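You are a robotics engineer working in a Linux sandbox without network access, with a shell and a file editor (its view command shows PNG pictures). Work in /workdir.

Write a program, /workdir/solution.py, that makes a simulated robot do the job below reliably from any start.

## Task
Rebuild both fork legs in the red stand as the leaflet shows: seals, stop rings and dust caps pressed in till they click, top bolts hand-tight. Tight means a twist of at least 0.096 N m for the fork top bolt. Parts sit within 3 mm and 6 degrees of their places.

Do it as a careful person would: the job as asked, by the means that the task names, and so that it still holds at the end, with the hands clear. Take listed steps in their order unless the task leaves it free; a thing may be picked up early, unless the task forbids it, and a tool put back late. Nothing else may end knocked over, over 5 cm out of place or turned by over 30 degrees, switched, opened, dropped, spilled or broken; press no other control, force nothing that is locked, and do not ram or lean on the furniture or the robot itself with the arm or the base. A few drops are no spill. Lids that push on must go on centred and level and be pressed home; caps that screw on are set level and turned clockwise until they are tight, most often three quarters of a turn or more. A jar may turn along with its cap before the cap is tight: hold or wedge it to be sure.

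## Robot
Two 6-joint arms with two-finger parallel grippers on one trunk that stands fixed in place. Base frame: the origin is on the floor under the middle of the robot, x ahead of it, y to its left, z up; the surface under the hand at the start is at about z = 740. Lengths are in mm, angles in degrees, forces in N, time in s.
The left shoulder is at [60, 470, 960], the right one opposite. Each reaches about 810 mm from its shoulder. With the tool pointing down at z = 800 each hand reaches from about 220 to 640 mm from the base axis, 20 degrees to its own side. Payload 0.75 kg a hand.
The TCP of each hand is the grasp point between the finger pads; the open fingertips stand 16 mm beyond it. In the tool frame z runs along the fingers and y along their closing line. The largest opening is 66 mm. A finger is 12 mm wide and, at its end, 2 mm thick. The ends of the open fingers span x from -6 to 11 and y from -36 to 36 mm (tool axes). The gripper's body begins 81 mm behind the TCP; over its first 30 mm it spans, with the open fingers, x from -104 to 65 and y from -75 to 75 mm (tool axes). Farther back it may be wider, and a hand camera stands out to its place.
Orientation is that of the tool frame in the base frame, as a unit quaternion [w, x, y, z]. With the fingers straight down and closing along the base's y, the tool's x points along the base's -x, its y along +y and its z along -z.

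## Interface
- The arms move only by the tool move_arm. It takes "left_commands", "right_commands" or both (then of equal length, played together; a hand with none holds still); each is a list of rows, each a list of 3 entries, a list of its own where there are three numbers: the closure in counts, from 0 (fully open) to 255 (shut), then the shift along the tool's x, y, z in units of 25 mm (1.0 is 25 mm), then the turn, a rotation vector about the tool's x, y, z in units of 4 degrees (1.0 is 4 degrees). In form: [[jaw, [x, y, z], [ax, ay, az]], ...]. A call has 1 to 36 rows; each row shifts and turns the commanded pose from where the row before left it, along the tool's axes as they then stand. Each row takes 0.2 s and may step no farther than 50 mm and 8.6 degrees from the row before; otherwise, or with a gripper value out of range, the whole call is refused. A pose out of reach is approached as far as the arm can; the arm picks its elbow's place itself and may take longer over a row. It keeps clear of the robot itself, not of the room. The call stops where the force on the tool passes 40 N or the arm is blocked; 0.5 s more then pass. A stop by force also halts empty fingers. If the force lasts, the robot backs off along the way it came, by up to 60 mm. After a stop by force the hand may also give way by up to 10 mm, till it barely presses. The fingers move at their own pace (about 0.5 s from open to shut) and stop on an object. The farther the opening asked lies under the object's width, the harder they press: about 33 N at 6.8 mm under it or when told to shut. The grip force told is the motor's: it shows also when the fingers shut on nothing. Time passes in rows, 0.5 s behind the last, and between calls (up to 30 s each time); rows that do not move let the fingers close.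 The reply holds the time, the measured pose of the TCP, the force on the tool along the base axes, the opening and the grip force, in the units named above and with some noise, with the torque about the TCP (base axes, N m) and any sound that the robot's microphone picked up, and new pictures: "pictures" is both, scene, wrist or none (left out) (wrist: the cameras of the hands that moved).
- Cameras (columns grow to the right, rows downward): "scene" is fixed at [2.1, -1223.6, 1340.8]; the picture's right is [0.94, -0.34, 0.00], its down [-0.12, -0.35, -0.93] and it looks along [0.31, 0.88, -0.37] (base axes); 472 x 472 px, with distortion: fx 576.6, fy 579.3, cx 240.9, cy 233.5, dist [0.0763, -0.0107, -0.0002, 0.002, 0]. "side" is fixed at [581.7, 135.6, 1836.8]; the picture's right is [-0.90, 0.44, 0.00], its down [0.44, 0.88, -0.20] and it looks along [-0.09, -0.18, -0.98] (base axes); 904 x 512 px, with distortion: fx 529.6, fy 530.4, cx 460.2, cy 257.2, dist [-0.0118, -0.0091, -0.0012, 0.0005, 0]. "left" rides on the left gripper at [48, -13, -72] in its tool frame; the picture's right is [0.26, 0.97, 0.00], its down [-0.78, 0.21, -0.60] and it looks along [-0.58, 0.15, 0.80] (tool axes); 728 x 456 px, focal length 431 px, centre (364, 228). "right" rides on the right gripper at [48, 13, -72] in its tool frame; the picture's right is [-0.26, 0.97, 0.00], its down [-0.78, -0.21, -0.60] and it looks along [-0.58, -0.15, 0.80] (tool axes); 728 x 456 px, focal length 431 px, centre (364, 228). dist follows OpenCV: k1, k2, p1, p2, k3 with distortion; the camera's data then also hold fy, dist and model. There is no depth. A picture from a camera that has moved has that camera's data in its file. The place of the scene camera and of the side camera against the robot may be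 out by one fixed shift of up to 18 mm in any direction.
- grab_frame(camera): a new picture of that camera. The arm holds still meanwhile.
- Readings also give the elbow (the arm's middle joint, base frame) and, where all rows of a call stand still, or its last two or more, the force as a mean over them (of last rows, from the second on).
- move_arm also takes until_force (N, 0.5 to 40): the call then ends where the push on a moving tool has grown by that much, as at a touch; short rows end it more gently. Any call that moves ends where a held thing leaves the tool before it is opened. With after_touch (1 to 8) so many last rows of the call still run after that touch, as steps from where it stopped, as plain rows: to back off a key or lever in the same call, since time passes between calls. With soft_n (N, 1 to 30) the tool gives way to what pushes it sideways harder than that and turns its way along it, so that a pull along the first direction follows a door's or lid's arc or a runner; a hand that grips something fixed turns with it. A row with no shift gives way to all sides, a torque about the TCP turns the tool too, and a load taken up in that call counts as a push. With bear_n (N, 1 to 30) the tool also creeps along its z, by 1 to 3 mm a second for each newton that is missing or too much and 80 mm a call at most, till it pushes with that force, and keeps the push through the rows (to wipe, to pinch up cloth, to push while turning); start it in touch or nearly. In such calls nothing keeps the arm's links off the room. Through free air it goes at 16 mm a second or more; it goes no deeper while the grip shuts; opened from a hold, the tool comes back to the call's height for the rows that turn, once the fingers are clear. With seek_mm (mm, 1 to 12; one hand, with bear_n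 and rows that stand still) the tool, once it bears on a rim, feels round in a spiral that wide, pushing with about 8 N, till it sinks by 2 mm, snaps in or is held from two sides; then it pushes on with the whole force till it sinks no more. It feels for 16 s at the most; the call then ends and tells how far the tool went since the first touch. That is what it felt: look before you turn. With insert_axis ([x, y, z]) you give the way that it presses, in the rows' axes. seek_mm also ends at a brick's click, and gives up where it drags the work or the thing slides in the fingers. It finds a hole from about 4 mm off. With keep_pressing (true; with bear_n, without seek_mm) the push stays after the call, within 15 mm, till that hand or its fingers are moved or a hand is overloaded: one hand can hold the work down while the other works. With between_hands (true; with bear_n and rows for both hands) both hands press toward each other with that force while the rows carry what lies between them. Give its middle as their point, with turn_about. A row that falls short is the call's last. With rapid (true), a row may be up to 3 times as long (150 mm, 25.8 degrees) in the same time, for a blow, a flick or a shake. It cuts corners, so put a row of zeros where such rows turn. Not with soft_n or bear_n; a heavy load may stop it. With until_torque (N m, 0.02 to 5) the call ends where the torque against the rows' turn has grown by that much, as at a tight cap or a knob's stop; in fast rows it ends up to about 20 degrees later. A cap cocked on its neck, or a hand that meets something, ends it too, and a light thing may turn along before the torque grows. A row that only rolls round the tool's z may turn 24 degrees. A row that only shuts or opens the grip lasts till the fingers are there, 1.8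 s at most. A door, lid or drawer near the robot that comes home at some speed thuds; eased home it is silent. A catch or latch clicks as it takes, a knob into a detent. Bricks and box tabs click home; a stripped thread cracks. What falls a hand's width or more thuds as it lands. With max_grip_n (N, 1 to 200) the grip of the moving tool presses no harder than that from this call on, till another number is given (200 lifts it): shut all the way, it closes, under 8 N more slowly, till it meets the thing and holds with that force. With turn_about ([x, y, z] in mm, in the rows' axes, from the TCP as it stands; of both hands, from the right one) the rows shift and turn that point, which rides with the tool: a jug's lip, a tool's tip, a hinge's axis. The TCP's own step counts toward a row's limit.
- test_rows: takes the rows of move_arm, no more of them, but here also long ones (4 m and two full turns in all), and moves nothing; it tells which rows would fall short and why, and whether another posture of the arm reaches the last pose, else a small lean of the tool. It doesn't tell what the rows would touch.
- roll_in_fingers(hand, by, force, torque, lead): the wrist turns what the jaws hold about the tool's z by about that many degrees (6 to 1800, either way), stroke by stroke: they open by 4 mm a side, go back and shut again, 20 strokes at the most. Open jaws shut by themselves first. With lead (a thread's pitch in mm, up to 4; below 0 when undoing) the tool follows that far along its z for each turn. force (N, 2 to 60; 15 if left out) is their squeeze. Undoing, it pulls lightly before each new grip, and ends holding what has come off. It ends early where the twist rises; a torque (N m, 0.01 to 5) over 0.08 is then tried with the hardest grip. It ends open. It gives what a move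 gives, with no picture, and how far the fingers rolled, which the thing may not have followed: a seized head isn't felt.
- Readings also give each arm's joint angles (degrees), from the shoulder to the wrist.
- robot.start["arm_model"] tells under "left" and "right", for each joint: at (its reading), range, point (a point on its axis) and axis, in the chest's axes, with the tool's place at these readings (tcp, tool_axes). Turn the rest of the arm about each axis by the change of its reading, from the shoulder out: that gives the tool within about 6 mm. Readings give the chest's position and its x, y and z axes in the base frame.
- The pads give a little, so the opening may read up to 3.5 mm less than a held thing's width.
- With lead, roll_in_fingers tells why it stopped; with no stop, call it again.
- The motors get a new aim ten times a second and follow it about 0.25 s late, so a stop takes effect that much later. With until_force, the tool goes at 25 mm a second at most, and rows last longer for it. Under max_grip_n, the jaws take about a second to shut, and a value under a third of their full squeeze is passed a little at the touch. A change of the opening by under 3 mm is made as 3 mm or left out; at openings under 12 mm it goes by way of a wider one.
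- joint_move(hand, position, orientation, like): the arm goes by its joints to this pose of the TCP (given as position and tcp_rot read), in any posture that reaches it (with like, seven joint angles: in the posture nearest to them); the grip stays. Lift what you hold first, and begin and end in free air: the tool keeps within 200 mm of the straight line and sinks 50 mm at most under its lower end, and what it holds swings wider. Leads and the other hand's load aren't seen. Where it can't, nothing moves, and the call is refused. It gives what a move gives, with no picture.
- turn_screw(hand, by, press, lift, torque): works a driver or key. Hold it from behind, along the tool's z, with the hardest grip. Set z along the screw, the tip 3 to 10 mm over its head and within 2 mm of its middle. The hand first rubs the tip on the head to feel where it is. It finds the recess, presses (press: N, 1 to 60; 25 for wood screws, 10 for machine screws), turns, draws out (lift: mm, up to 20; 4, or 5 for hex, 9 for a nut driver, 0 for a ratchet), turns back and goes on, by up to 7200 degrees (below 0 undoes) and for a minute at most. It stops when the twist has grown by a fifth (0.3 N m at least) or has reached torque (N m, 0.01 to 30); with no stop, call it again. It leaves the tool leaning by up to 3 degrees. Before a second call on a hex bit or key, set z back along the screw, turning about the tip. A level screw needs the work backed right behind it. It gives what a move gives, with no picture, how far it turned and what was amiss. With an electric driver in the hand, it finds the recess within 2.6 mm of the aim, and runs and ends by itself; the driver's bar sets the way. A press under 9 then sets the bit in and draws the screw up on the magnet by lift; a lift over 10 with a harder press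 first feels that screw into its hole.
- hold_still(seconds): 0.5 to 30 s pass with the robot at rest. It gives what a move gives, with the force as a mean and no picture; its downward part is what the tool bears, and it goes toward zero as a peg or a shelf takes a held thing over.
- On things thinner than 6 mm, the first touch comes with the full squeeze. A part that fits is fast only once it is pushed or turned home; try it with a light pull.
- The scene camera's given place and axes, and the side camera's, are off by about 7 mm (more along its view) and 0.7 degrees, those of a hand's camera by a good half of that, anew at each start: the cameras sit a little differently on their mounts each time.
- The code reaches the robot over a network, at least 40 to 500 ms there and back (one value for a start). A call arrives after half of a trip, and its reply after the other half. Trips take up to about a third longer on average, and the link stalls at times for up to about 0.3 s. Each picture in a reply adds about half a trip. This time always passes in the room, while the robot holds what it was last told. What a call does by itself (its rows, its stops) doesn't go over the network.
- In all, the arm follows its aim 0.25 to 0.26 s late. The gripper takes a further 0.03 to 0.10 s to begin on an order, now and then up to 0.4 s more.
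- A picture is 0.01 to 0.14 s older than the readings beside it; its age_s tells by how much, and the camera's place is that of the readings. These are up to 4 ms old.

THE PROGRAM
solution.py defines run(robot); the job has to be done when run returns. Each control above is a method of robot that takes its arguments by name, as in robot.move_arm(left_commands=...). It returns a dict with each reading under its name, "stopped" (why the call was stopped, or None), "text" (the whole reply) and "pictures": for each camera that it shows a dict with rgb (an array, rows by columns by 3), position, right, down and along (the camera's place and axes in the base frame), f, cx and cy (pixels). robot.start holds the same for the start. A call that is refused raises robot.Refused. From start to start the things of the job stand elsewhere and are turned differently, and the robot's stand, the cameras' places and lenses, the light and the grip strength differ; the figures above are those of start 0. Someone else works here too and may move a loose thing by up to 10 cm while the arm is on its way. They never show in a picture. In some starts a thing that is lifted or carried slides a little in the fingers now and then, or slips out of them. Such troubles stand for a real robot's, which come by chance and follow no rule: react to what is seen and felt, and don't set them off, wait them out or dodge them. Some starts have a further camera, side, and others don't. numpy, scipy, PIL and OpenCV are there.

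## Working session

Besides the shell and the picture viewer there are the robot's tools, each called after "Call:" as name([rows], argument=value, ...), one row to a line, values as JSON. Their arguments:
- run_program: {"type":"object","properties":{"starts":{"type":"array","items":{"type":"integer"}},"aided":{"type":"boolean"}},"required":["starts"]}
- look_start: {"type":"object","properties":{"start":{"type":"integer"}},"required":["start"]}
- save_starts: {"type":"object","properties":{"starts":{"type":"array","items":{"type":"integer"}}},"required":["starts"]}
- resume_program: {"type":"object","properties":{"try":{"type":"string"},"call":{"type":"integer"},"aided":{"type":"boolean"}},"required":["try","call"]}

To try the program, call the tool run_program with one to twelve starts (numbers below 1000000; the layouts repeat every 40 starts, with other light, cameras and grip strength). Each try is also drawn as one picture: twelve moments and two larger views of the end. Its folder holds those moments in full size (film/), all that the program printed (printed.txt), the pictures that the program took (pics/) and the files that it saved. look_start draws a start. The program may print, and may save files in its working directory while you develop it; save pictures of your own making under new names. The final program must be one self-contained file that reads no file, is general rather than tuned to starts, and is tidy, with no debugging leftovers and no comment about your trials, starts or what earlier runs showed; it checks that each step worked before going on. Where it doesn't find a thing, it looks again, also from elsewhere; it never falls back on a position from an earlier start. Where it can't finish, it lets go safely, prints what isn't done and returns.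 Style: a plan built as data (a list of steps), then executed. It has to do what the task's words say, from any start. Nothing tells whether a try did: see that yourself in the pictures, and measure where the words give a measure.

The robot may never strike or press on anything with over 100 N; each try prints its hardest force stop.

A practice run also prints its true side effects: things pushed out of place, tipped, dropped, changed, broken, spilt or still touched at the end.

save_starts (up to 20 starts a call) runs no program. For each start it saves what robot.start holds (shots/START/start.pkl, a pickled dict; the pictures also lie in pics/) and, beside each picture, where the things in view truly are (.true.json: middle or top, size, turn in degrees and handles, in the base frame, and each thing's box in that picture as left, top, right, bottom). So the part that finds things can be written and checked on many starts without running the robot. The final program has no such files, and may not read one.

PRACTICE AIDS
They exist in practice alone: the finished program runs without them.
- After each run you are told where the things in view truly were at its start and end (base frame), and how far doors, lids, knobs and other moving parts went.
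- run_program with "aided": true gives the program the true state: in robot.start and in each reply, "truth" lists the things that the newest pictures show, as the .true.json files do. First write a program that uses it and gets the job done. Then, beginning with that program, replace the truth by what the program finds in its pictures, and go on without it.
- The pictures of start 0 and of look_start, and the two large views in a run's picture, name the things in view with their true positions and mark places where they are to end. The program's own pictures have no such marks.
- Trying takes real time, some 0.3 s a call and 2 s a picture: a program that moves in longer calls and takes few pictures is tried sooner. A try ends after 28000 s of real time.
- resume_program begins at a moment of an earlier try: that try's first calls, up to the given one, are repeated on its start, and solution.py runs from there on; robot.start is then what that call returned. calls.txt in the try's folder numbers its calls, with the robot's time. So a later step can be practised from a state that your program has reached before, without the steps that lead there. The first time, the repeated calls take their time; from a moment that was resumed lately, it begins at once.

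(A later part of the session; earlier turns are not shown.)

```bash
cd /workdir; cat src/55_looking.py src/60_parts.py
```

```text
# ---------------------------------------------------------------------------------------------------- looking

PARKED = np.array([0.0, -25, 95, 0, 75, 0])
KIT_GUESS = np.array([60.0, -20, 0])
AIMING_PIXEL = np.array([0.0, -0.24, 1])
VIEW_AXES = leaning(*np.array(list(itertools.product(range(0, 360, 12), range(4, 100, 8), range(0, 360, 45)))).T)
# Near views that teach an arm its errors where it will work: (x, y, z) on its own side, distance, dip.
NEAR_VIEWS = (((465, 60, 950), 140, 45), ((330, 135, 760), 170, 50), ((465, 60, 950), 230, 60),
              ((540, 110, 760), 200, 45), ((465, 60, 950), 170, 20))


def past_the_legs(eyes, points):
    """For each eye and point, whether the line between them clears both legs."""
    way = eyes[:, None] - points
    clear = np.ones(way.shape[:2], bool)
    for leg in LEG.values():
        reach = np.clip((RIM - points[:, 2]) / np.maximum(way[..., 2], 1), 0, 1)
        t = np.clip(((leg - points)[:, :2] * way[..., :2]).sum(-1) / ((way[..., :2] ** 2).sum(-1) + 1), 0, reach)
        clear &= norm((points + t[..., None] * way - leg)[..., :2]) > 42
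    return clear


def open_floor(points):
    """Whether a part could lie at each point: on the table, neither in the stand nor under the leaflet."""
    x, y = points[..., 0], points[..., 1]
    return (x > 244) & ((np.abs(x - 455) > 60) | (np.abs(y) > 80)) & ((x < 632) | (y > -50) | (y < -700))


def floor_cells(low, high):
    """Places on the table where a part could lie, on a grid."""
    cells = np.stack(np.meshgrid(np.arange(low[0], high[0] + 1, 20), np.arange(low[1], high[1] + 1, 20), [755]), -1)
    cells = cells.reshape(-1, 3).astype(float)
    return cells[open_floor(cells) & ((np.abs(cells[:, 0] - 465) > 55) | (np.abs(cells[:, 1]) > 100))]


class Crew:
    """Both arms with their cameras."""

    def __init__(self, robot):
        self.robot, self.room = robot, Room()
        self.arms = {hand: Arm(robot, hand, self.room) for hand in HANDS}
        self.calibrations, self.outlook = {}, {}
        for hand, other in zip(HANDS, HANDS[::-1]):
            self.arms[hand].other = self.arms[other]
            self.calibrations[hand] = Calibration(self.arms[hand], KIT_GUESS)
        self.room.put_robot(-KIT_GUESS)
        for hand, arm in self.arms.items():
            self.outlook[hand] = cv2.erode(View(arm, robot.start["pictures"][hand]).open_mask(), np.ones((61, 61)),
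                                           borderValue=0)

    def look(self, *arms):
        reply = self.robot.move_arm(pictures="wrist", **{arm.hand + "_commands": [[arm.jaw, [0] * 3, [0] * 3]] for arm in arms})
        for arm in self.arms.values():
            arm.take_in(reply)
        return [View(arm, reply["pictures"][arm.hand]) for arm in arms]

    def unanchor(self, arm):
        """Forgets the corrections that held only for the place where the arm has worked last."""
        self.calibrations[arm.hand].adopt(self.calibrations[arm.hand].x)

    def park(self, arm):
        self.unanchor(arm)
        if np.abs(arm.q - PARKED).max() > 8:
            arm.travel(PARKED)

    def covers(self, arm, cameras, points):
        """For each camera pose and point, whether a part there would be seen whole and near enough."""
        seen = carry(inverse(cameras), points)
        pixels = [364, 228] + 431 * seen[..., :2] / np.maximum(seen[..., 2:], 1)
        steep = unit(cameras[:, None, :3, 3] - points)[..., 2] > 0.6
        return ((sample(self.outlook[arm.hand], pixels) > 0.5) & steep & (norm(seen) < 460)
                & past_the_legs(cameras[:, :3, 3], points))

    def vantage(self, arm, target, distance, dip, judge=None, room=20.0):
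        """Joint angles from which the arm's camera looks down on a target. judge(q, cameras) adds costs."""
        axes = VIEW_AXES @ arm.mount[:3, :3]
        sight = axes @ unit(AIMING_PIXEL)
        cameras = frame(target - distance * sight, axes)
        q = arm.joints_for(cameras @ inverse(arm.mount))
        cost = (0.3 * posture_cost(q) + ((np.degrees(np.arcsin(-sight[:, 2])) - dip) / 10) ** 2
                + np.abs(q - arm.q).sum(1) / 400)
        ways = np.argsort(cost)[:min(400, np.isfinite(cost).sum())]
        if judge and len(ways):
            ways = ways[np.argsort(cost[ways] + judge(q[ways], cameras[ways]))]
        for some in np.array_split(ways, 8):
            free = some[arm.clearance(q[some]) > room] if len(some) else ()
            if len(free):
                return q[free[0]]
        return None

    def view_from(self, arm, q):
        arm.jaw = 0
        arm.travel(q)
        return self.look(arm)[0]

    def sameness(self, arm, q):
        """A cost for postures like those from which the arm has seen the kit already."""
        known = [view.q for view in self.calibrations[arm.hand].views] or [PARKED]
        return -np.minimum(np.abs(q[:, None] - np.array(known))[..., 3:].sum(-1).min(1) / 50, 2.5)

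    def sweep(self, arm, cells, distance=320.0):
        """Gives one view after another till all the cells have been seen."""
        while len(cells) > 2:
            crowd = (norm(cells[:, None] - cells) < 110).sum(1)
            target = cells[crowd.argmax()]
            q = self.vantage(arm, target, distance, 72, lambda q, cameras: self.sameness(arm, q)
                             - 9 * self.covers(arm, cameras, cells).sum(1) / crowd.max(), room=35)
            if q is not None:
                view = self.view_from(arm, q)
                yield view
                cells = cells[~self.covers(arm, view.camera[None], cells)[0]]
            cells = cells[norm(cells - target) > 45]

    def find_kit(self, arm):
        """Looks from high up till the kit is found, and tells the other arm, too, where it stands."""
        calibration, other = self.calibrations[arm.hand], self.calibrations[arm.other.hand]
        for x, y, dip in ((450, 60, 65), (400, 150, 60), (500, 0, 55), (400, -50, 55), (520, 180, 65)):
            q = self.vantage(arm, np.array([x, y * SIDE[arm.hand], 760]), 440, dip, room=55)
            if q is not None and calibration.add(self.view_from(arm, q), 40 if other.views else 160):
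                if not other.views:
                    other.adopt(np.r_[np.zeros(6), calibration.x[6:9], np.zeros(6)])
                self.room.put_robot(calibration.x[6:9])
                return
        raise Trouble("the %s hand's camera does not find the tray" % arm.hand)

    def survey(self, arm):
        """Looks over the arm's half of the table and learns the arm's errors on the way. Gives the views."""
        calibration, side, views = self.calibrations[arm.hand], SIDE[arm.hand], []
        self.park(arm.other)
        self.find_kit(arm)
        for view in self.sweep(arm, floor_cells((260, -40), (660, 500)) * [1, side, 1]):
            views.append(view)
            calibration.add(view, 15)
        for target, distance, dip in NEAR_VIEWS:
            q = self.vantage(arm, np.multiply(target, [1, side, 1]), distance, dip, lambda q, _: self.sameness(arm, q), 30)
            if q is not None:
                calibration.add(self.view_from(arm, q), 5)
        if len(calibration.views) < 5 or calibration.refine() < 0.5:
            raise Trouble("the %s hand's views of the tray do not agree" % arm.hand)
        for view in views:
            view.camera = calibration.camera(calibration.x, view)
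        return views
# ---------------------------------------------------------------------------------------------------- finding parts

DARK, PALE, GOLD, BLUE = range(4)
TRAY_COLOUR, WOOD_COLOUR = np.array([0.865, 1.0, 0.985]), np.array([0.99, 0.9, 0.74])
# A part's main paint and, for parts of two paints, the other one with the height under which it shows.
COATS = {"washer": (GOLD,), "seal": (DARK,), "ring": (PALE,), "driver": (BLUE,), "tube": (PALE, GOLD, -111),
         "cap": (DARK,), "damper": (PALE,), "spring": (DARK,), "spacer": (PALE,), "bolt": (GOLD, PALE, -1.2)}
OUTLINES = dict(SHAPES, ring=Shape((16.2, -1.4, 0), (18.6, -1.4, 0), (18.6, 0.6, 0), (16.2, 0.6, 0)))
LYING_SLOPE = {"tube": 0, "damper": 2.7, "spring": 0, "spacer": 0, "bolt": -13, "driver": 3.9}
MAP_CELL = 1.5


def ramp(value, zero, one):
    return np.clip((value - zero) / (one - zero), 0, 1)


def paints_of(view):
    """How dark, pale, golden and blue each pixel is. Tray and table give the light's colour and strength."""
    if view.paints is None:
        cells = floor_cells((260, -500), (610, 500))
        cells[:, 2] = floor_at(cells[:, :2])
        cells = cells[view.shows(cells, STAND + LEGS, 3)]
        rgb = cv2.GaussianBlur(view.rgb.astype(np.float32), (0, 0), 0.6)
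        light = np.full(3, 140.0)
        if len(cells) > 8:
            light = np.median(sample(rgb, view.project(cells)) / np.where(cells[:, 2:] == TRAY, TRAY_COLOUR, WOOD_COLOUR), 0)
        r, g, b = cv2.split(rgb / light.astype(np.float32))
        value, warmth, green = (r + g + b) / 3, (r - b) / (r + b + 0.1), (g - r) / (g + r + 0.1)
        grey = ramp(np.abs(warmth + 0.01), 0.13, 0.08)
        view.paints = np.dstack([ramp(value, 0.62, 0.5) * ramp(np.abs(warmth + 0.03), 0.16, 0.1),
                                 ramp(value, 0.5, 0.62) * grey * np.maximum(ramp(green, 0.055, 0.03), ramp(value, 1.3, 1.5)),
                                 np.maximum(ramp(warmth, 0.22, 0.3), ramp(g - b, 0.27, 0.37)) * ramp(green, -0.3, -0.22),
                                 ramp(warmth, -0.18, -0.28)])
    return view.paints


def likeness(views, kind, pose, others=()):
    """How well a part at this pose and the patches of its paints cover each other (0 to 1)."""
    shape, (paint, *lower) = OUTLINES[kind], COATS[kind]
    count = np.arange(900)
    around = np.sqrt(count * 0.7548777 % 1)[:, None] * (shape.radius + 4) * about(2, count * 137.50776)[:, :, 0]
    local = around + Z * (shape.bottom - 3 + (shape.length + 6) * (count * 0.5698403 % 1))[:, None]
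    points, both, either = carry(pose, local), 0.0, 1e-6
    for view in views:
        clear = view.shows(points, others, 1.5)
        if clear.mean() > 0.08:
            eye = carry(inverse(pose), view.camera[:3, 3])
            heights = shape.hit(eye, local[clear] + 400 * unit(local[clear] - eye))
            seen, inside = sample(paints_of(view), view.project(points[clear])), np.isfinite(heights)
            right = np.where(heights < lower[1], seen[:, lower[0]], seen[:, paint]) if lower else seen[:, paint]
            weight = 1 / norm(eye)
            both += weight * right[inside].sum()
            either += weight * (inside.sum() + seen[~inside, paint].sum())
    return both / either


def attitudes(kind):
    """The poses in which a part can rest on a level floor at the origin."""
    shape, poses = SHAPES[kind], []
    if shape.length < 70:
        poses.append(frame(-Z * shape.bottom))
        if not HANDLING[kind].either_end:
            poses.append(frame(Z * shape.top, about(0, 180)))
    if kind in LYING_SLOPE:
        step = np.clip(700 / shape.length, 4, 22.5)
        yaws = np.arange(0, 180 if HANDLING[kind].either_end else 360, step)
        poses += list(frame(Z * 0.9 * shape.radius, about(2, yaws) @ about(1, 90 - LYING_SLOPE[kind])))
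    return poses


def footprint(kind, pose):
    """A pattern that answers to a part's main paint as seen from above, with none of that paint round it."""
    shape, (_, *lower) = OUTLINES[kind], COATS[kind]
    reach = np.abs(pose[:2, 2]) * shape.length / 2 + shape.radius + 6
    grid = np.stack(np.meshgrid(*[MAP_CELL * np.arange(-int(r / MAP_CELL), int(r / MAP_CELL) + 1) for r in reach], [-50],
                                indexing="ij"), -1)[:, :, 0]
    heights = shape.hit(carry(inverse(pose), Z * 1e4), carry(inverse(pose), grid.reshape(-1, 3))).reshape(grid.shape[:2])
    inside = (heights >= (lower[1] if lower else -np.inf)).astype(np.float32)
    around = cv2.dilate(inside, cv2.getStructuringElement(cv2.MORPH_ELLIPSE, (7, 7))) - inside
    return inside / (inside.sum() + 1e-6) - 0.8 * around / (around.sum() + 1e-6)


def rough_places(views, kind, low, high):
    """Poses at which the pictures, laid onto the floor, show a patch like the part."""
    poses, total, count = attitudes(kind), 0.0, 0.05
    for view in views:
        points, values, seen = floor_picture(view, paints_of(view)[..., COATS[kind][0]], low, high, MAP_CELL,
                                             min(pose[2, 3] for pose in poses) + 2 * (kind == "bolt"))
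        way = view.camera[:3, 3] - points
        weight = seen * ramp(unit(way)[..., 2], 0.3, 0.8) * (300 / np.maximum(norm(way), 200)) ** 2
        total, count = total + weight * values, count + weight
    scores = np.array([cv2.filter2D((total / count).astype(np.float32), -1, footprint(kind, pose)) for pose in poses])
    best = scores.max(0) * open_floor(points)
    peaks = np.argwhere((best == cv2.dilate(best, np.ones((15, 15)))) & (best > 0.2))
    for i, j in peaks[np.argsort(-best[tuple(peaks.T)])][:10]:
        window = np.s_[max(i - 6, 0):i + 7, max(j - 6, 0):j + 7]
        spots = points[window].reshape(-1, 3)[scores[(slice(None),) + window].reshape(len(poses), -1).argmax(1)]
        yield [shifted(pose, np.r_[spot[:2], floor_at(spot[:2])]) for pose, spot in zip(poses, spots)]


def over_the_edge(kind, pose):
    """The pose itself and, near the tray's front or back edge, the poses of a part that hangs over it."""
    poses = [pose]
    for edge, side in ((TRAY_LOW[0], -1), (TRAY_HIGH[0], 1)):
        if abs(pose[0, 3] - edge) < SHAPES[kind].radius + 8 and SHAPES[kind].length < 70:
            middle = np.r_[pose[:2, 3], pose[2, 3] - floor_at(pose[:2, 3]) + TABLE + 5]
            poses += [frame(middle, about(1, side * tilt) @ pose[:3, :3]) for tilt in (16, 30)]
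    return poses


def best_views(views, pose, others, count=3):
    """The nearest few views that show a place."""
    points = pose[:3, 3] + circle(14, 3, 8)
    worth = np.array([view.shows(points, others).mean() / norm(view.camera[:3, 3] - pose[:3, 3]) for view in views])
    return [views[k] for k in np.argsort(-worth)[:count] if worth[k] > 1 / 900]


def refit(views, kind, pose, others, shift=3.0, tilt=4.0, reaches=(12, 4, 2)):
    """Fits a resting part to the views. Gives the part and how sure it is (0 to 1)."""
    shape = SHAPES[kind]
    spin = 25 if kind == "bolt" else 0.01
    lean = np.full(2, tilt * min(1.0, 40 / shape.length))
    spread = np.r_[np.maximum(shift * norm(pose[:2, :3].T), 0.6 + tilt / 4), lean, spin]
    pose, share, count = fit_body(views, shape, pose, spread, pivot=pose, others=others, reaches=reaches)
    return Part(kind, pose), (0.65 * likeness(views, kind, pose, others) + 0.35 * share) * (count > 15)


def taken(place, known):
    """Whether a known part lies at a place, as seen from above."""
    for part in known:
        along = np.clip((place - part.place) @ part.pose[:3, 2], part.shape.bottom, part.shape.top)
        if norm((carry(part.pose, Z * along) - place)[:2]) < part.shape.radius + 2:
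            return True
    return False


def bodies_near(place, parts):
    return STAND + LEGS + [(part.shape, part.pose) for part in parts if norm(part.place - place) < 100 + part.shape.top]


def spot(views, kind, low, high, known):
    """The parts of a kind that the views may show between two corners, but for the known ones, each with its sureness."""
    found = []
    for poses in rough_places(views, kind, low, high):
        if taken(poses[0][:3, 3], known):
            continue
        others = bodies_near(poses[0][:3, 3], known)
        near = best_views(views, poses[0], others)
        poses = [variant for pose in poses for variant in over_the_edge(kind, pose)]
        alike = np.array([likeness(near, kind, pose, others) + 0.03 * (pose[2, 2] > 0.5) for pose in poses])
        fits = [refit(near, kind, poses[k], others) for k in np.argsort(-alike)[:4] if alike[k] > max(0.3, alike.max() - 0.15)]
        found += sorted(fits, key=lambda fit: -fit[1] - 0.06 * (fit[0].pose[2, 2] > 0.5))[:1]
    return found
```

```bash
cd /workdir; cat src/65_grasps.py src/70_fetching.py
```

```text
# ---------------------------------------------------------------------------------------------------- choosing grasps

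@dataclass(frozen=True)
class Handling:
    """How a kind of part is held. Heights are those of the lowest fingertip corner along the part's own axis."""
    width: float
    heights: tuple
    ahead: float
    tilt: float
    gap: float = 0.0
    force: float = 200.0
    either_end: bool = False


HANDLING = {
    "washer": Handling(36, (-2.5,), 1, 40, force=15, either_end=True),
    "seal": Handling(37, (-1.5,), 2, 45, gap=33),
    "ring": Handling(36, (-2.5,), 1, 40, force=12, either_end=True),
    "driver": Handling(35.4, (-14,), 6, 55),
    "tube": Handling(26, (-8, -25, 15, 45), 6, 62),
    "cap": Handling(45, (-3,), 3, 52, gap=41.5),
    "damper": Handling(20.6, (39.5,), 3.5, 60),
    "spring": Handling(18, (8, -10), 5.5, 60, either_end=True),
    "spacer": Handling(20, (0,), 2, 52, either_end=True),
    "bolt": Handling(22.4, (3,), 1, 55),
}
TILTS = np.arange(34, 91, 4)
LOWEST_CORNER = {0: np.array([8.49, 0, 15.84]), 180: np.array([-1.27, 0, 15.84])}
FINGERS = len(finger_balls(0))
HOVER, ENTRY = 35.0, 80.0


def grasp(tilt, roll, height, ahead):
    """The tool's pose in a part's frame, with its lowest fingertip corner at that height, a little past the axis."""
    axes = leaning(0, tilt, roll)
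    return frame(np.array([ahead, 0, height]) - axes @ LOWEST_CORNER[roll], axes)


def turned_about(pose, angles):
    """A pose turned about its own z by each of the angles."""
    return pose @ frame(np.zeros(3), about(2, np.asarray(angles, float)))


def drawn_back(pose, distance):
    """A tool pose drawn back along its fingers and a little upward."""
    return shifted(pose, distance * unit(0.4 * Z - pose[..., :3, 2]))


def posture_cost(q):
    """Postures near a joint's end, with the elbow stretched or the wrist straight, are less exact."""
    room = joint_room(q)
    return np.where(room < 0, np.inf, 0.25 * np.maximum(12 - room, 0) + (np.maximum(75 - q[..., 2], 0) / 18) ** 2
                    + (np.maximum(32 - q[..., 4], 0) / 10) ** 2)


def crowding_cost(clear, fingers, body):
    """Grows as the fingers and the rest of the arm come near to things, and is infinite under the given least room."""
    near, rest = clear[:, :FINGERS].min(1) - fingers, clear[:, FINGERS:].min(1) - body
    return np.where((near < 0) | (rest < 0), np.inf, np.maximum(3 - near, 0) ** 2 / 3 + np.maximum(10 - rest, 0) ** 2 / 30)


def pose_costs(arm, stages, gap, skip=(), fingers=1.0, body=3.0, given=0.0):
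    """The cost of each of many ways, each given as a few tool poses that the arm has to pass."""
    joints = [arm.joints_for(poses) for poses in stages]
    cost = given + posture_cost(joints[0])
    for q in joints[1:]:
        cost = np.where((joint_room(q) < -2) | (np.abs(q - joints[0]).max(-1) > 60), np.inf, cost)
    crowding = np.zeros(cost.shape)
    for q in joints:
        open_ways = np.isfinite(cost + crowding)
        if open_ways.any():
            centres, radii = arm.balls(q[open_ways], gap, loaded=False)
            clear = arm.room.distance(centres, skip) - radii
            crowding[open_ways] = np.maximum(crowding[open_ways], crowding_cost(clear, fingers, body))
    return cost + crowding


def grasps_of(kind):
    """The ways to hold a kind of part, and how much each differs from the best way."""
    handling = HANDLING[kind]
    ways = list(itertools.product(TILTS, (0, 180), handling.heights))
    camera_below = -1.0 if kind == "bolt" else 2.5
    return (np.array([grasp(tilt, roll, height, handling.ahead) for tilt, roll, height in ways]),
            np.array([((tilt - handling.tilt) / 14) ** 2 + camera_below * (roll == 0) + handling.heights.index(height)
                      for tilt, roll, height in ways]))


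def set_down_costs(arm, kind, grasps, spot, skip=(), rise=25.0):
    """For each grasp and each heading: the tool's pose and its cost, with the part upright at a spot."""
    poses = turned_about(frame(spot), np.arange(0, 360, 6))[None] @ grasps[:, None]
    return poses, pose_costs(arm, [poses, shifted(poses, Z * rise)], min(FULL_GAP, HANDLING[kind].width + 12), skip)


@dataclass
class Pick:
    cost: float
    arm: "Arm"
    grasp: np.ndarray
    gap: float


def plan_pick(arm, part, grasps, costs):
    """The best way for an arm to take a part, given what each grasp costs later on."""
    handling, best = HANDLING[part.kind], Pick(np.inf, arm, None, 0.0)
    usable = np.isfinite(costs)
    angles = np.arange(0, 360, 7.5)
    turns = turned_about(np.eye(4), angles)
    turn_cost = np.abs(angles % 60 - 30) / -12 + 2.5 if part.kind == "bolt" else np.zeros(len(angles))
    if handling.either_end:
        turns, turn_cost = np.vstack([turns, frame(np.zeros(3), about(0, 180)) @ turns]), np.tile(turn_cost, 2)
    held = turns[None] @ grasps[usable, None]
    poses = part.pose @ held
    given = costs[usable, None] + turn_cost + np.where(poses[..., 2, 2] > -0.2, np.inf, 0)
    if abs(part.pose[2, 2]) < 0.5:
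        given = given + (np.degrees(np.arcsin(np.abs(poses[..., 2, 1]))) / 20) ** 2
    skip = [part] + [(hand, part.kind) for hand in HANDS]
    for extra, spare in ((0.0, 16), (2.0, 9)):
        if usable.any() and best.cost > given.min() + extra + 1:
            gap = min(FULL_GAP, handling.width + spare)
            stages = [poses, drawn_back(poses, HOVER / 2), drawn_back(poses, ENTRY), shifted(poses, Z * 45)]
            cost = pose_costs(arm, stages, gap, skip, given=given + extra)
            if cost.min() < best.cost:
                best = Pick(cost.min(), arm, held[np.unravel_index(cost.argmin(), cost.shape)], gap)
    return best
# ---------------------------------------------------------------------------------------------------- fetching parts

STOCK = dict({kind: 2 for kind in HANDLING}, driver=1)
SURE, SEEN = 0.6, 0.45
SURE_OF = {"ring": 0.45, "damper": 0.52, "spring": 0.55, "spacer": 0.68}
TABLE_LOW, TABLE_HIGH = np.array([230.0, -620]), np.array([760.0, 620])
PINCH = frame([2.0, 0, 8])
IN_HAND_SPREAD = np.array([2.0, 0.5, 2.0, 1.0, 6.0, 1.0])


def squeeze_of(arm):
    """How the fingers make a held rubber ring oval, as a stretch of its own frame."""
    if not HANDLING[arm.held.kind].gap:
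        return np.eye(3)
    across = unit(arm.held.pose[1, :3] * [1, 1, 0])
    along, share = np.cross(Z, across), max(0.0, 1 - arm.gap / (2 * arm.held.shape.radius))
    return np.eye(3) - 0.5 * share * np.outer(across, across) + 0.1 * share * np.outer(along, along)


class Porter(Crew):
    """Knows where the loose parts lie, and takes them up and puts them down."""

    def __init__(self, robot):
        super().__init__(robot)
        self.fitted, self.origin = set(), {}

    def missing(self, kind):
        held = [arm.held for arm in self.arms.values() if arm.held]
        return (STOCK[kind] - sum(part.kind == kind for part in self.room.parts + held)
                - sum((hand, kind) in self.fitted for hand in HANDS))

    def census(self, views, kinds, low=TABLE_LOW, high=TABLE_HIGH):
        """Notes the missing parts of these kinds that the views show."""
        fits = [fit for kind in kinds if self.missing(kind) > 0 for fit in spot(views, kind, low, high, self.room.parts)]
        for part, sureness in sorted(fits, key=lambda fit: -fit[1]):
            if sureness > SURE_OF.get(part.kind, SURE) and self.missing(part.kind) > 0 and not taken(part.place, self.room.parts):
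                self.room.parts.append(part)

    def take_stock(self):
        """Finds the kit and all its parts."""
        views = [view for arm in self.arms.values() for view in self.survey(arm)]
        usual = [("driver", frame(DRIVER_HOME))] + [(kind, holder_pose(kind, hand)) for kind in HOLDERS for hand in HANDS]
        for kind, pose in usual:
            others = bodies_near(pose[:3, 3], self.room.parts)
            part, sureness = refit(best_views(views, pose, others), kind, pose, others, 1.0, 0.5)
            if sureness > SEEN:
                self.room.parts.append(Part(kind, pose) if norm(part.place - pose[:3, 3]) < 2.5 else part)
        self.census(views, STOCK)
        for kind in STOCK:
            self.search(kind)

    def search(self, kind, around=None):
        """Looks for the missing parts of a kind, first round a place and then all over the table."""
        cells = floor_cells(TABLE_LOW + 30, TABLE_HIGH - 30)
        apart = norm((cells - (DRIVER_HOME if around is None else around))[:, :2])
        for radius, distance in ((125, 270), (300, 320), (900, 360))[2 * (around is None):]:
            for arm in sorted(self.arms.values(), key=lambda arm: norm(cells[apart.argmin()] - arm.base)):
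                own = cells[(apart < radius) & (cells[:, 1] * SIDE[arm.hand] > -70)]
                if self.missing(kind) <= 0 or len(own) < 10:
                    continue
                self.park(arm.other)
                self.unanchor(arm)
                views, margin = [], 25 + SHAPES[kind].top
                for view in self.sweep(arm, own, distance):
                    views.append(view)
                    self.census(views, [kind], own[:, :2].min(0) - margin, own[:, :2].max(0) + margin)
                    if self.missing(kind) <= 0:
                        break

    def sight(self, arm, part):
        """Looks at a part from near by and corrects its pose. A part that is not there any more counts as lost."""
        view, = self.look(arm)
        others = bodies_near(part.place, [other for other in self.room.parts if other is not part])
        level = abs(part.pose[2, 2]) > 0.996 or (abs(part.pose[2, 2]) < 0.02 and part.kind in HOLDERS)
        found, sureness = refit([view], part.kind, part.pose, others, 2.0, 0.7 if level else 4.0, (26, 9, 4, 2))
        if sureness < SEEN:
            self.room.parts.remove(part)
            arm.lost = part
            raise Trouble("the %s is not where it was" % part.kind)
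        part.pose = found.pose

    def take(self, arm, part, grasps, costs):
        """Picks a part up in the best way. Tells whether there is a way at all."""
        handling, planned = HANDLING[part.kind], None
        self.park(arm.other)
        self.unanchor(arm)
        for _ in range(3):
            if planned is None or norm(carry(planned, PINCH[:3, 3] - Z * 30) - carry(part.pose @ pick.grasp, PINCH[:3, 3] - Z * 30)) > 4:
                pick = plan_pick(arm, part, grasps, costs)
                if np.isinf(pick.cost):
                    return False
                planned, arm.jaw = part.pose @ pick.grasp, jaw_for(pick.gap)
                arm.travel(arm.joints_for(drawn_back(planned, ENTRY)))
                self.sight(arm, part)
        arm.glide(drawn_back(part.pose @ pick.grasp, HOVER), 12)
        self.sight(arm, part)
        goal = part.pose @ pick.grasp
        arm.glide(shifted(drawn_back(goal, 1), Z), 7)
        arm.settle(goal, PINCH[:3, 3], 0.8, 0.6, 1.2)
        self.grip(arm, part)
        arm.glide(shifted(arm.pose, Z * 45), 8)
        self.find_in_hand(arm, self.look(arm))
        return True

    def grip(self, arm, part):
        handling, pose = HANDLING[part.kind], inverse(arm.pose) @ part.pose
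        if handling.either_end and pose[2, 2] > 0:
            pose = pose @ frame(np.zeros(3), about(0, 180))
        arm.set_gap(handling.gap, 3, max_grip_n=handling.force)
        self.room.parts.remove(part)
        self.origin[arm.hand] = arm.pose @ pose
        pinched = carry(pose, Z * (PINCH[:3, 3] - pose[:3, 3]) @ pose[:3, 2] * Z)
        straight = frame(pinched * [1, 0, 1], turn_onto(pose[:3, 2], pose[:3, 2] * [1, 0, 1]))
        arm.held = Part(part.kind, straight @ shifted(pose, -pinched))
        if not 0.6 * handling.width < arm.gap < handling.width + 3:
            arm.set_gap(handling.width + 10, 2)
            arm.lose()

    def find_in_hand(self, arm, views, others=()):
        """Measures how the held part sits in the fingers, also when it has swung or slid in them."""
        kind, tool = arm.held.kind, views[0].tool
        pivot, best = tool @ PINCH, (-1.0, None)
        guesses = [shifted(pivot @ frame(np.zeros(3), about(1, swing)) @ inverse(PINCH) @ arm.held.pose, -Z * slide)
                   for slide in (0, 5, 10) for swing in (0, 7, -7, 15, -15, 28, -28)]
        alike = np.array([likeness(views, kind, guess, others) for guess in guesses])
        for k in dict.fromkeys([0] + list(np.argsort(-alike)[:2])):
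            pose, share, count = fit_body(views, arm.held.shape, guesses[k], IN_HAND_SPREAD, pivot, others, (25, 8, 4, 2),
                                          squeeze_of(arm))
            sureness = (0.6 * share + 0.4 * likeness(views, kind, pose, others)) * (count > 15) - 0.03 * (k > 0)
            best = max(best, (sureness, pose), key=lambda fit: fit[0])
            if sureness > 0.62:
                break
        if best[0] > 0.35:
            arm.held.pose = inverse(tool) @ best[1]
        elif HANDLING[kind].gap or arm.gap < 0.6 * HANDLING[kind].width:
            arm.lose()
        return best[0] > 0.35

    def let_go(self, arm):
        """Opens the fingers and takes the hand away. Gives the part as it was at that moment."""
        part, arm.held = Part(arm.held.kind, arm.pose @ arm.held.pose), None
        arm.set_gap(min(FULL_GAP, HANDLING[part.kind].width + 11), 2)
        self.room.parts.append(part)
        arm.clear_off()
        return part

    def set_down(self, arm, pose):
        """Puts the held part down at a pose and looks whether it stays there."""
        goal = pose @ inverse(arm.held.pose)
        arm.travel(arm.joints_for(shifted(goal, Z * 45)))
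        self.find_in_hand(arm, self.look(arm))
        goal = pose @ inverse(arm.held.pose)
        arm.glide(shifted(goal, Z * 4))
        arm.settle(shifted(goal, Z * 3), arm.held.place, 1.0, 1.0, 1.5)
        arm.glide(shifted(goal, -Z * 0.7), 2, touching=True)
        part = self.let_go(arm)
        part.pose = pose
        self.sight(arm, part)

    def put_back(self, arm):
        self.park(arm.other)
        self.unanchor(arm)
        self.set_down(arm, self.origin[arm.hand])

    def fetch(self, arm, kind, spot):
        """Takes up a part so that the arm can then hold it upright at a spot."""
        grasps, costs = grasps_of(kind)
        costs = costs + set_down_costs(arm, kind, grasps, spot)[1].min(1)
        if not any(part.kind == kind for part in self.room.parts):
            self.search(kind)
        parts = sorted((part for part in self.room.parts if part.kind == kind),
                       key=lambda part: -part.place[1] * SIDE[arm.hand] - 1000 * (part.place[2] > 900))
        if not parts:
            raise Trouble("no %s is to be seen" % kind)
        if not self.take(arm, parts[0], grasps, costs):
            raise Trouble("the %s hand finds no way to take the %s" % (arm.hand, kind))
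```

```bash
cd /workdir; cat src/75_fitting.py
```

```text
# ---------------------------------------------------------------------------------------------------- fitting parts

@dataclass(frozen=True)
class Seat:
    """Where a part goes: through which mouth, and how high its middle is then.

    It is centred to within so many mm and led in by stages, each a depth of its tip under the mouth. The fingers stay
    over the mouth by a margin.
    """
    mouth: str
    height: float
    within: float
    stages: tuple
    margin: float = 1.0


SEATS = {
    "washer": Seat("leg", 940.3, 0.8, (0,), 0.8),
    "seal": Seat("leg", 948, 0.7, (4,), 0.8),
    "ring": Seat("leg", 954, 0.8, (0,), 0.8),
    "driver": Seat("leg", 983, 0.7, (5,)),
    "tube": Seat("leg", 936, 0.8, (18, 50, 150), 7),
    "cap": Seat("tube top", 965, 0.55, (-0.6,)),
    "damper": Seat("tube top", 856, 1.2, (30, 90), 1.5),
    "spring": Seat("tube top", 966, 0.8, (9, 60), 3),
    "spacer": Seat("tube top", 1039, 0.6, (6, 12), 1.5),
    "bolt": Seat("tube top", 1072, 0.6, (5.5,)),
}
# Under which part's top the driver's face is led before it presses, as a depth under the leg's mouth.
DRIVING_DEPTH = {"seal": 9.0, "ring": 7.5}
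CAP_TOP = 973.5


def mouth_of(hand, kind):
    return SHAPES[SEATS[kind].mouth], frame(LEG[hand])


class Fitter(Porter):
    """Puts the parts into the legs. Each leg is built by the arm on its side while the other one looks on."""

    def __init__(self, robot):
        super().__init__(robot)
        self.pressed = set()

    def tip(self, arm):
        return carry(arm.held.pose, Z * arm.held.shape.bottom)

    def over(self, arm, height, aside=np.zeros(3)):
        """The tool's pose with the held part upright and its tip so high over the mouth, or as low as the fingers allow."""
        seat, part = SEATS[arm.held.kind], arm.pose @ arm.held.pose
        mouth = SHAPES[seat.mouth]
        upright = frame(LEG[arm.hand] + aside + Z * (mouth.top + height - arm.held.shape.bottom),
                        turn_onto(part[:3, 2], Z) @ part[:3, :3])
        tool = upright @ inverse(arm.held.pose)
        fingers = carry(tool, finger_balls(arm.gap)[:, :3])
        above = fingers[norm((fingers - LEG[arm.hand])[:, :2]) < mouth.radius + 3, 2]
        return shifted(tool, Z * max(0.0, mouth.top + seat.margin - above.min(initial=np.inf)))

    def watch(self, arm, target):
        """Brings the other arm's camera to where it sees a target beside this arm. Gives the arms that can look."""
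        watcher, (centres, radii) = arm.other, arm.balls(arm.q, loaded=False)

        def blocked(_, cameras):
            line = target + np.linspace(0.3, 1, 8)[:, None, None] * (cameras[:, :3, 3] - target)
            room = self.room.distance(line, [(arm.hand, "leg"), (arm.hand, "tube")]).min(0)
            hand = (cdist(line.reshape(-1, 3), centres[0]) - radii).min(1).reshape(line.shape[:2]).min(0)
            return 0.4 * np.maximum(25 - room, 0) + 0.4 * np.maximum(25 - hand, 0)

        for distance in (145, 185, 240):
            q = self.vantage(watcher, target, distance, 22, blocked, 18)
            if q is not None:
                watcher.jaw = 0
                watcher.travel(q)
                return [arm, watcher]
        return [arm]

    def gauge(self, arms):
        """Measures the held part against the mouth. Tells whether it was seen well."""
        arm, views = arms[0], self.look(*arms)
        mouth = mouth_of(arm.hand, arm.held.kind)
        seen = [anchor(view, *mouth, [(arm.held.shape, arm.pose @ arm.held.pose)]) for view in views]
        if not (self.find_in_hand(arm, views, [mouth]) and any(seen)):
            return False
        tool = views[0].tool
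        pose = fit_together(views, mouth, arm.held.shape, tool @ arm.held.pose, IN_HAND_SPREAD / 2, tool @ PINCH, squeeze_of(arm))
        arm.held.pose = inverse(views[0].tool) @ pose
        return True

    def bring_over(self, arm):
        """Carries the held part over its mouth. Gives the arms that can look at it there."""
        kind, shape = arm.held.kind, arm.held.shape
        seat = SEATS[kind]
        top = SHAPES[seat.mouth].top
        poses = turned_about(frame(LEG[arm.hand] + Z * (top + 5 - shape.bottom)), np.arange(0, 360, 4)) @ inverse(arm.held.pose)
        sinking = min(5 + seat.stages[-1], carry(poses[0], LOWEST_CORNER[180])[2] - top - seat.margin - 5)
        stages = [poses, shifted(poses, Z * 22), shifted(poses, -Z * max(sinking, 0))]
        cost = pose_costs(arm, stages, HANDLING[kind].width + 11, fingers=-1)
        if kind == "bolt":
            cost = cost + np.minimum(np.roll(cost, 9), 12)
        if np.isinf(cost.min()):
            self.put_back(arm)
            raise Trouble("the %s sits in the hand so that it cannot be put in" % kind)
        joints = [arm.joints_for(poses[cost.argmin()]) for poses in stages]
        self.park(arm.other)
        arm.travel(joints[1])
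        arm.claims = joints + [arm.joints_for(drawn_back(stages[2][cost.argmin()], 45))]
        arms = self.watch(arm, LEG[arm.hand] + Z * (top + 5))
        arm.claims = []
        return arms

    def centre(self, arms, height, aside):
        """Measures and corrects till the held part's tip is over the middle of the mouth."""
        arm = arms[0]
        within, lean = SEATS[arm.held.kind].within, np.clip(80 / arm.held.shape.length, 0.7, 2.0)
        for attempt in range(7):
            arm.settle(self.over(arm, height, aside), self.tip(arm), 0.65 * within, 0.6, lean)
            if self.gauge(arms):
                goal, pose = self.over(arm, height, aside), arm.pose
                miss = carry(goal, self.tip(arm)) - carry(pose, self.tip(arm))
                if (norm(miss[:2]) < within * (1 + attempt / 8) and abs(miss[2]) < 0.9
                        and norm(turn_vector(goal[:3, :3] @ pose[:3, :3].T)) < 2 * lean):
                    return
        raise Trouble("the %s does not come to rest over its mouth" % arm.held.kind)

    def lower(self, arm, depth, aside):
        """Lowers the held part's tip to a depth under the mouth. Tells whether nothing has held it up."""
        goal = self.over(arm, -depth, aside)
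        stopped = arm.glide(goal, 2.0 if depth < 20 else 4.0, touching=True)
        return not stopped and (carry(arm.pose, self.tip(arm)) - carry(goal, self.tip(arm)))[2] < 3

    def lead_in(self, arm):
        """Brings the held part to its mouth and leads it in as far as the fingers can follow."""
        seat, arms = SEATS[arm.held.kind], self.bring_over(arm)
        if not self.gauge(arms):
            raise Trouble("the %s is not seen over its mouth" % arm.held.kind)
        arm.glide(self.over(arm, 8), 6)
        self.gauge(arms)
        height = max(2.0, -seat.stages[0]) if seat.stages[0] >= 0 else -seat.stages[0]
        for attempt in range(5):
            aside = (attempt > 1) * 0.9 * about(2, 120 * attempt) @ X
            self.centre(arms, height, aside)
            if all(self.lower(arm, depth, aside * (k == 0)) for k, depth in enumerate(seat.stages) if depth > 0):
                return arms
            arm.glide(self.over(arm, height + 3), 6, touching=True)
            self.gauge(arms)
        raise Trouble("the %s does not go into its mouth" % arm.held.kind)

    def put_in(self, hand, kind):
        arm = self.arms[hand]
        if (hand, kind) in self.fitted:
            return
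        if not arm.held:
            self.fetch(arm, kind, LEG[hand] + Z * (SHAPES[SEATS[kind].mouth].top + 5 - SHAPES[kind].bottom))
        self.lead_in(arm)
        if kind == "bolt":
            self.start_thread(arm)
        part = self.let_go(arm)
        self.room.parts.remove(part)
        if not self.inspect(arm, part):
            raise Trouble("the %s has not gone into its place" % kind)

    def inspect(self, arm, part):
        """Looks whether a part that has left the hand at a mouth is in its place, caught on the mouth, or gone."""
        kind, seat, leg = part.kind, SEATS[part.kind], LEG[arm.hand]
        mouth = mouth_of(arm.hand, "cap" if kind == "tube" else kind)
        if kind in ("tube", "cap"):
            self.room.columns[arm.hand, "tube"] = (leg, 13, TUBE_TOP)
        views = self.views_of(arm, leg + Z * (CAP_TOP if kind == "cap" else mouth[0].top), 35 if kind in ("cap", "tube", "bolt") else 65)
        placed = self.shows_in_place(views, arm.hand, kind)
        for view in views[kind == "cap":]:
            anchor(view, *mouth)
        caught, sureness = refit(views, kind, part.pose, [mouth], 2.5, 8.0, (20, 8, 4, 2))
        if sureness > SURE and caught.place[2] > seat.height + 4 and caught.place[2] + part.shape.top > mouth[0].top + 1:
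            self.room.parts.append(caught)
        elif placed:
            self.fitted.add((arm.hand, kind))
            if kind == "cap":
                self.room.columns[arm.hand, "cap"] = (leg, 20, CAP_TOP)
            if kind == "bolt":
                self.room.columns[arm.hand, "tube"] = (leg, 13, TUBE_TOP + 19)
        else:
            arm.lost = part
        return (arm.hand, kind) in self.fitted

    def views_of(self, arm, target, dip):
        """Fresh views of a target: from the arm's own best vantage, and from the other arm if that looks on."""
        arm.jaw = 0
        for distance in (135, 175, 230):
            q = self.vantage(arm, target, distance, dip, room=18)
            if q is not None:
                arm.travel(q)
                break
        return self.look(*[arm, arm.other][:1 + (np.abs(arm.other.q - PARKED).max() > 8)])

    def shows_in_place(self, views, hand, kind):
        """Whether the views show a part in its seat. What lies deep in the tube shows later, by the spacer's height."""
        seat, pose = SEATS[kind], frame(LEG[hand] + Z * SEATS[kind].height)
        if kind in ("damper", "spring"):
            return True
        if kind == "tube":
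            return all(anchor(view, *mouth_of(hand, "cap")) for view in views[:1])
        mouth = (SHAPES["tube"], frame(LEG[hand] + Z * SEATS["tube"].height)) if kind == "cap" else mouth_of(hand, kind)
        anchor(views[0], *(LEGS[HANDS.index(hand)] if kind == "cap" else mouth), [(SHAPES[kind], pose)])
        part, sureness = refit(views[:1], kind, pose, [mouth, LEGS[HANDS.index(hand)]], 1.0, 2.0)
        return sureness > 0.3 and norm(part.place - pose[:3, 3]) < 3.5

    # -- pressing

    def press(self, arm, point, most):
        """Pushes straight down at a point of the tool, harder and harder, till something clicks."""
        aim, clicks = arm.aim, arm.clicks
        for force in np.arange(7, most, 3):
            if arm.play([aim + arm.give(point, -Z * force)] * 2):
                return
            if arm.clicks > clicks:
                break
        arm.play([aim] * 2)

    def drive_home(self, hand, kind):
        """Presses the part in the leg's mouth home with the driver."""
        arm = self.arms[hand]
        if (hand, kind) not in self.pressed:
            if not arm.held:
                self.fetch(arm, "driver", LEG[hand] + Z * (RIM + 35))
            clicks = arm.clicks
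            self.lead_in(arm)
            arm.glide(self.over(arm, -DRIVING_DEPTH[kind]), 1.5, touching=True)
            if arm.clicks == clicks:
                self.press(arm, self.tip(arm), 41)
            if arm.clicks > clicks:
                self.pressed.add((hand, kind))
            arm.glide(shifted(arm.pose, Z * 35), 5, touching=True)
        if arm.held:
            self.put_back(arm)
        if (hand, kind) not in self.pressed:
            raise Trouble("the %s does not click" % kind)

    def press_cap(self, hand, kind):
        """Presses the dust cap home with the fingertips on both sides of the tube."""
        arm, ways = self.arms[hand], list(itertools.product(range(42, 70, 4), (0, 180)))
        grasps = np.array([grasp(tilt, roll, 0, 0) for tilt, roll in ways])
        poses = turned_about(frame(LEG[hand] + Z * (CAP_TOP + 8)), np.arange(0, 360, 6))[None] @ grasps[:, None]
        before = shifted(poses, -55 * unit(poses[..., :3, 2] * [1, 1, 0]) + Z * 8)
        cost = pose_costs(arm, [poses, before], 46, given=np.array([[((tilt - 55) / 10) ** 2 + 3 * (roll == 0)] for tilt, roll in ways]))
        if np.isinf(cost.min()):
            raise Trouble("the %s hand cannot reach the dust cap" % hand)
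        best = np.unravel_index(cost.argmin(), cost.shape)
        goal, corner, clicks = poses[best], LOWEST_CORNER[ways[best[0]][1]], arm.clicks
        self.park(arm.other)
        arm.jaw = jaw_for(46)
        arm.travel(arm.joints_for(before[best]))
        for _ in range(2):
            anchor(self.look(arm)[0], SHAPES["capped leg"], frame(LEG[hand]))
            arm.glide(goal)
        arm.set_gap(29.5, 2)
        arm.settle(shifted(goal, -Z * 5), corner, 0.6, 1.0, 1.5)
        arm.glide(shifted(goal, -Z * 9), 1.5, touching=True)
        if arm.clicks == clicks:
            self.press(arm, corner, 32)
        arm.glide(goal, 4, touching=True)
        arm.set_gap(46, 2)
        arm.glide(before[best], 10)
        if arm.clicks == clicks:
            raise Trouble("the dust cap does not click")
        self.pressed.add((hand, kind))
```

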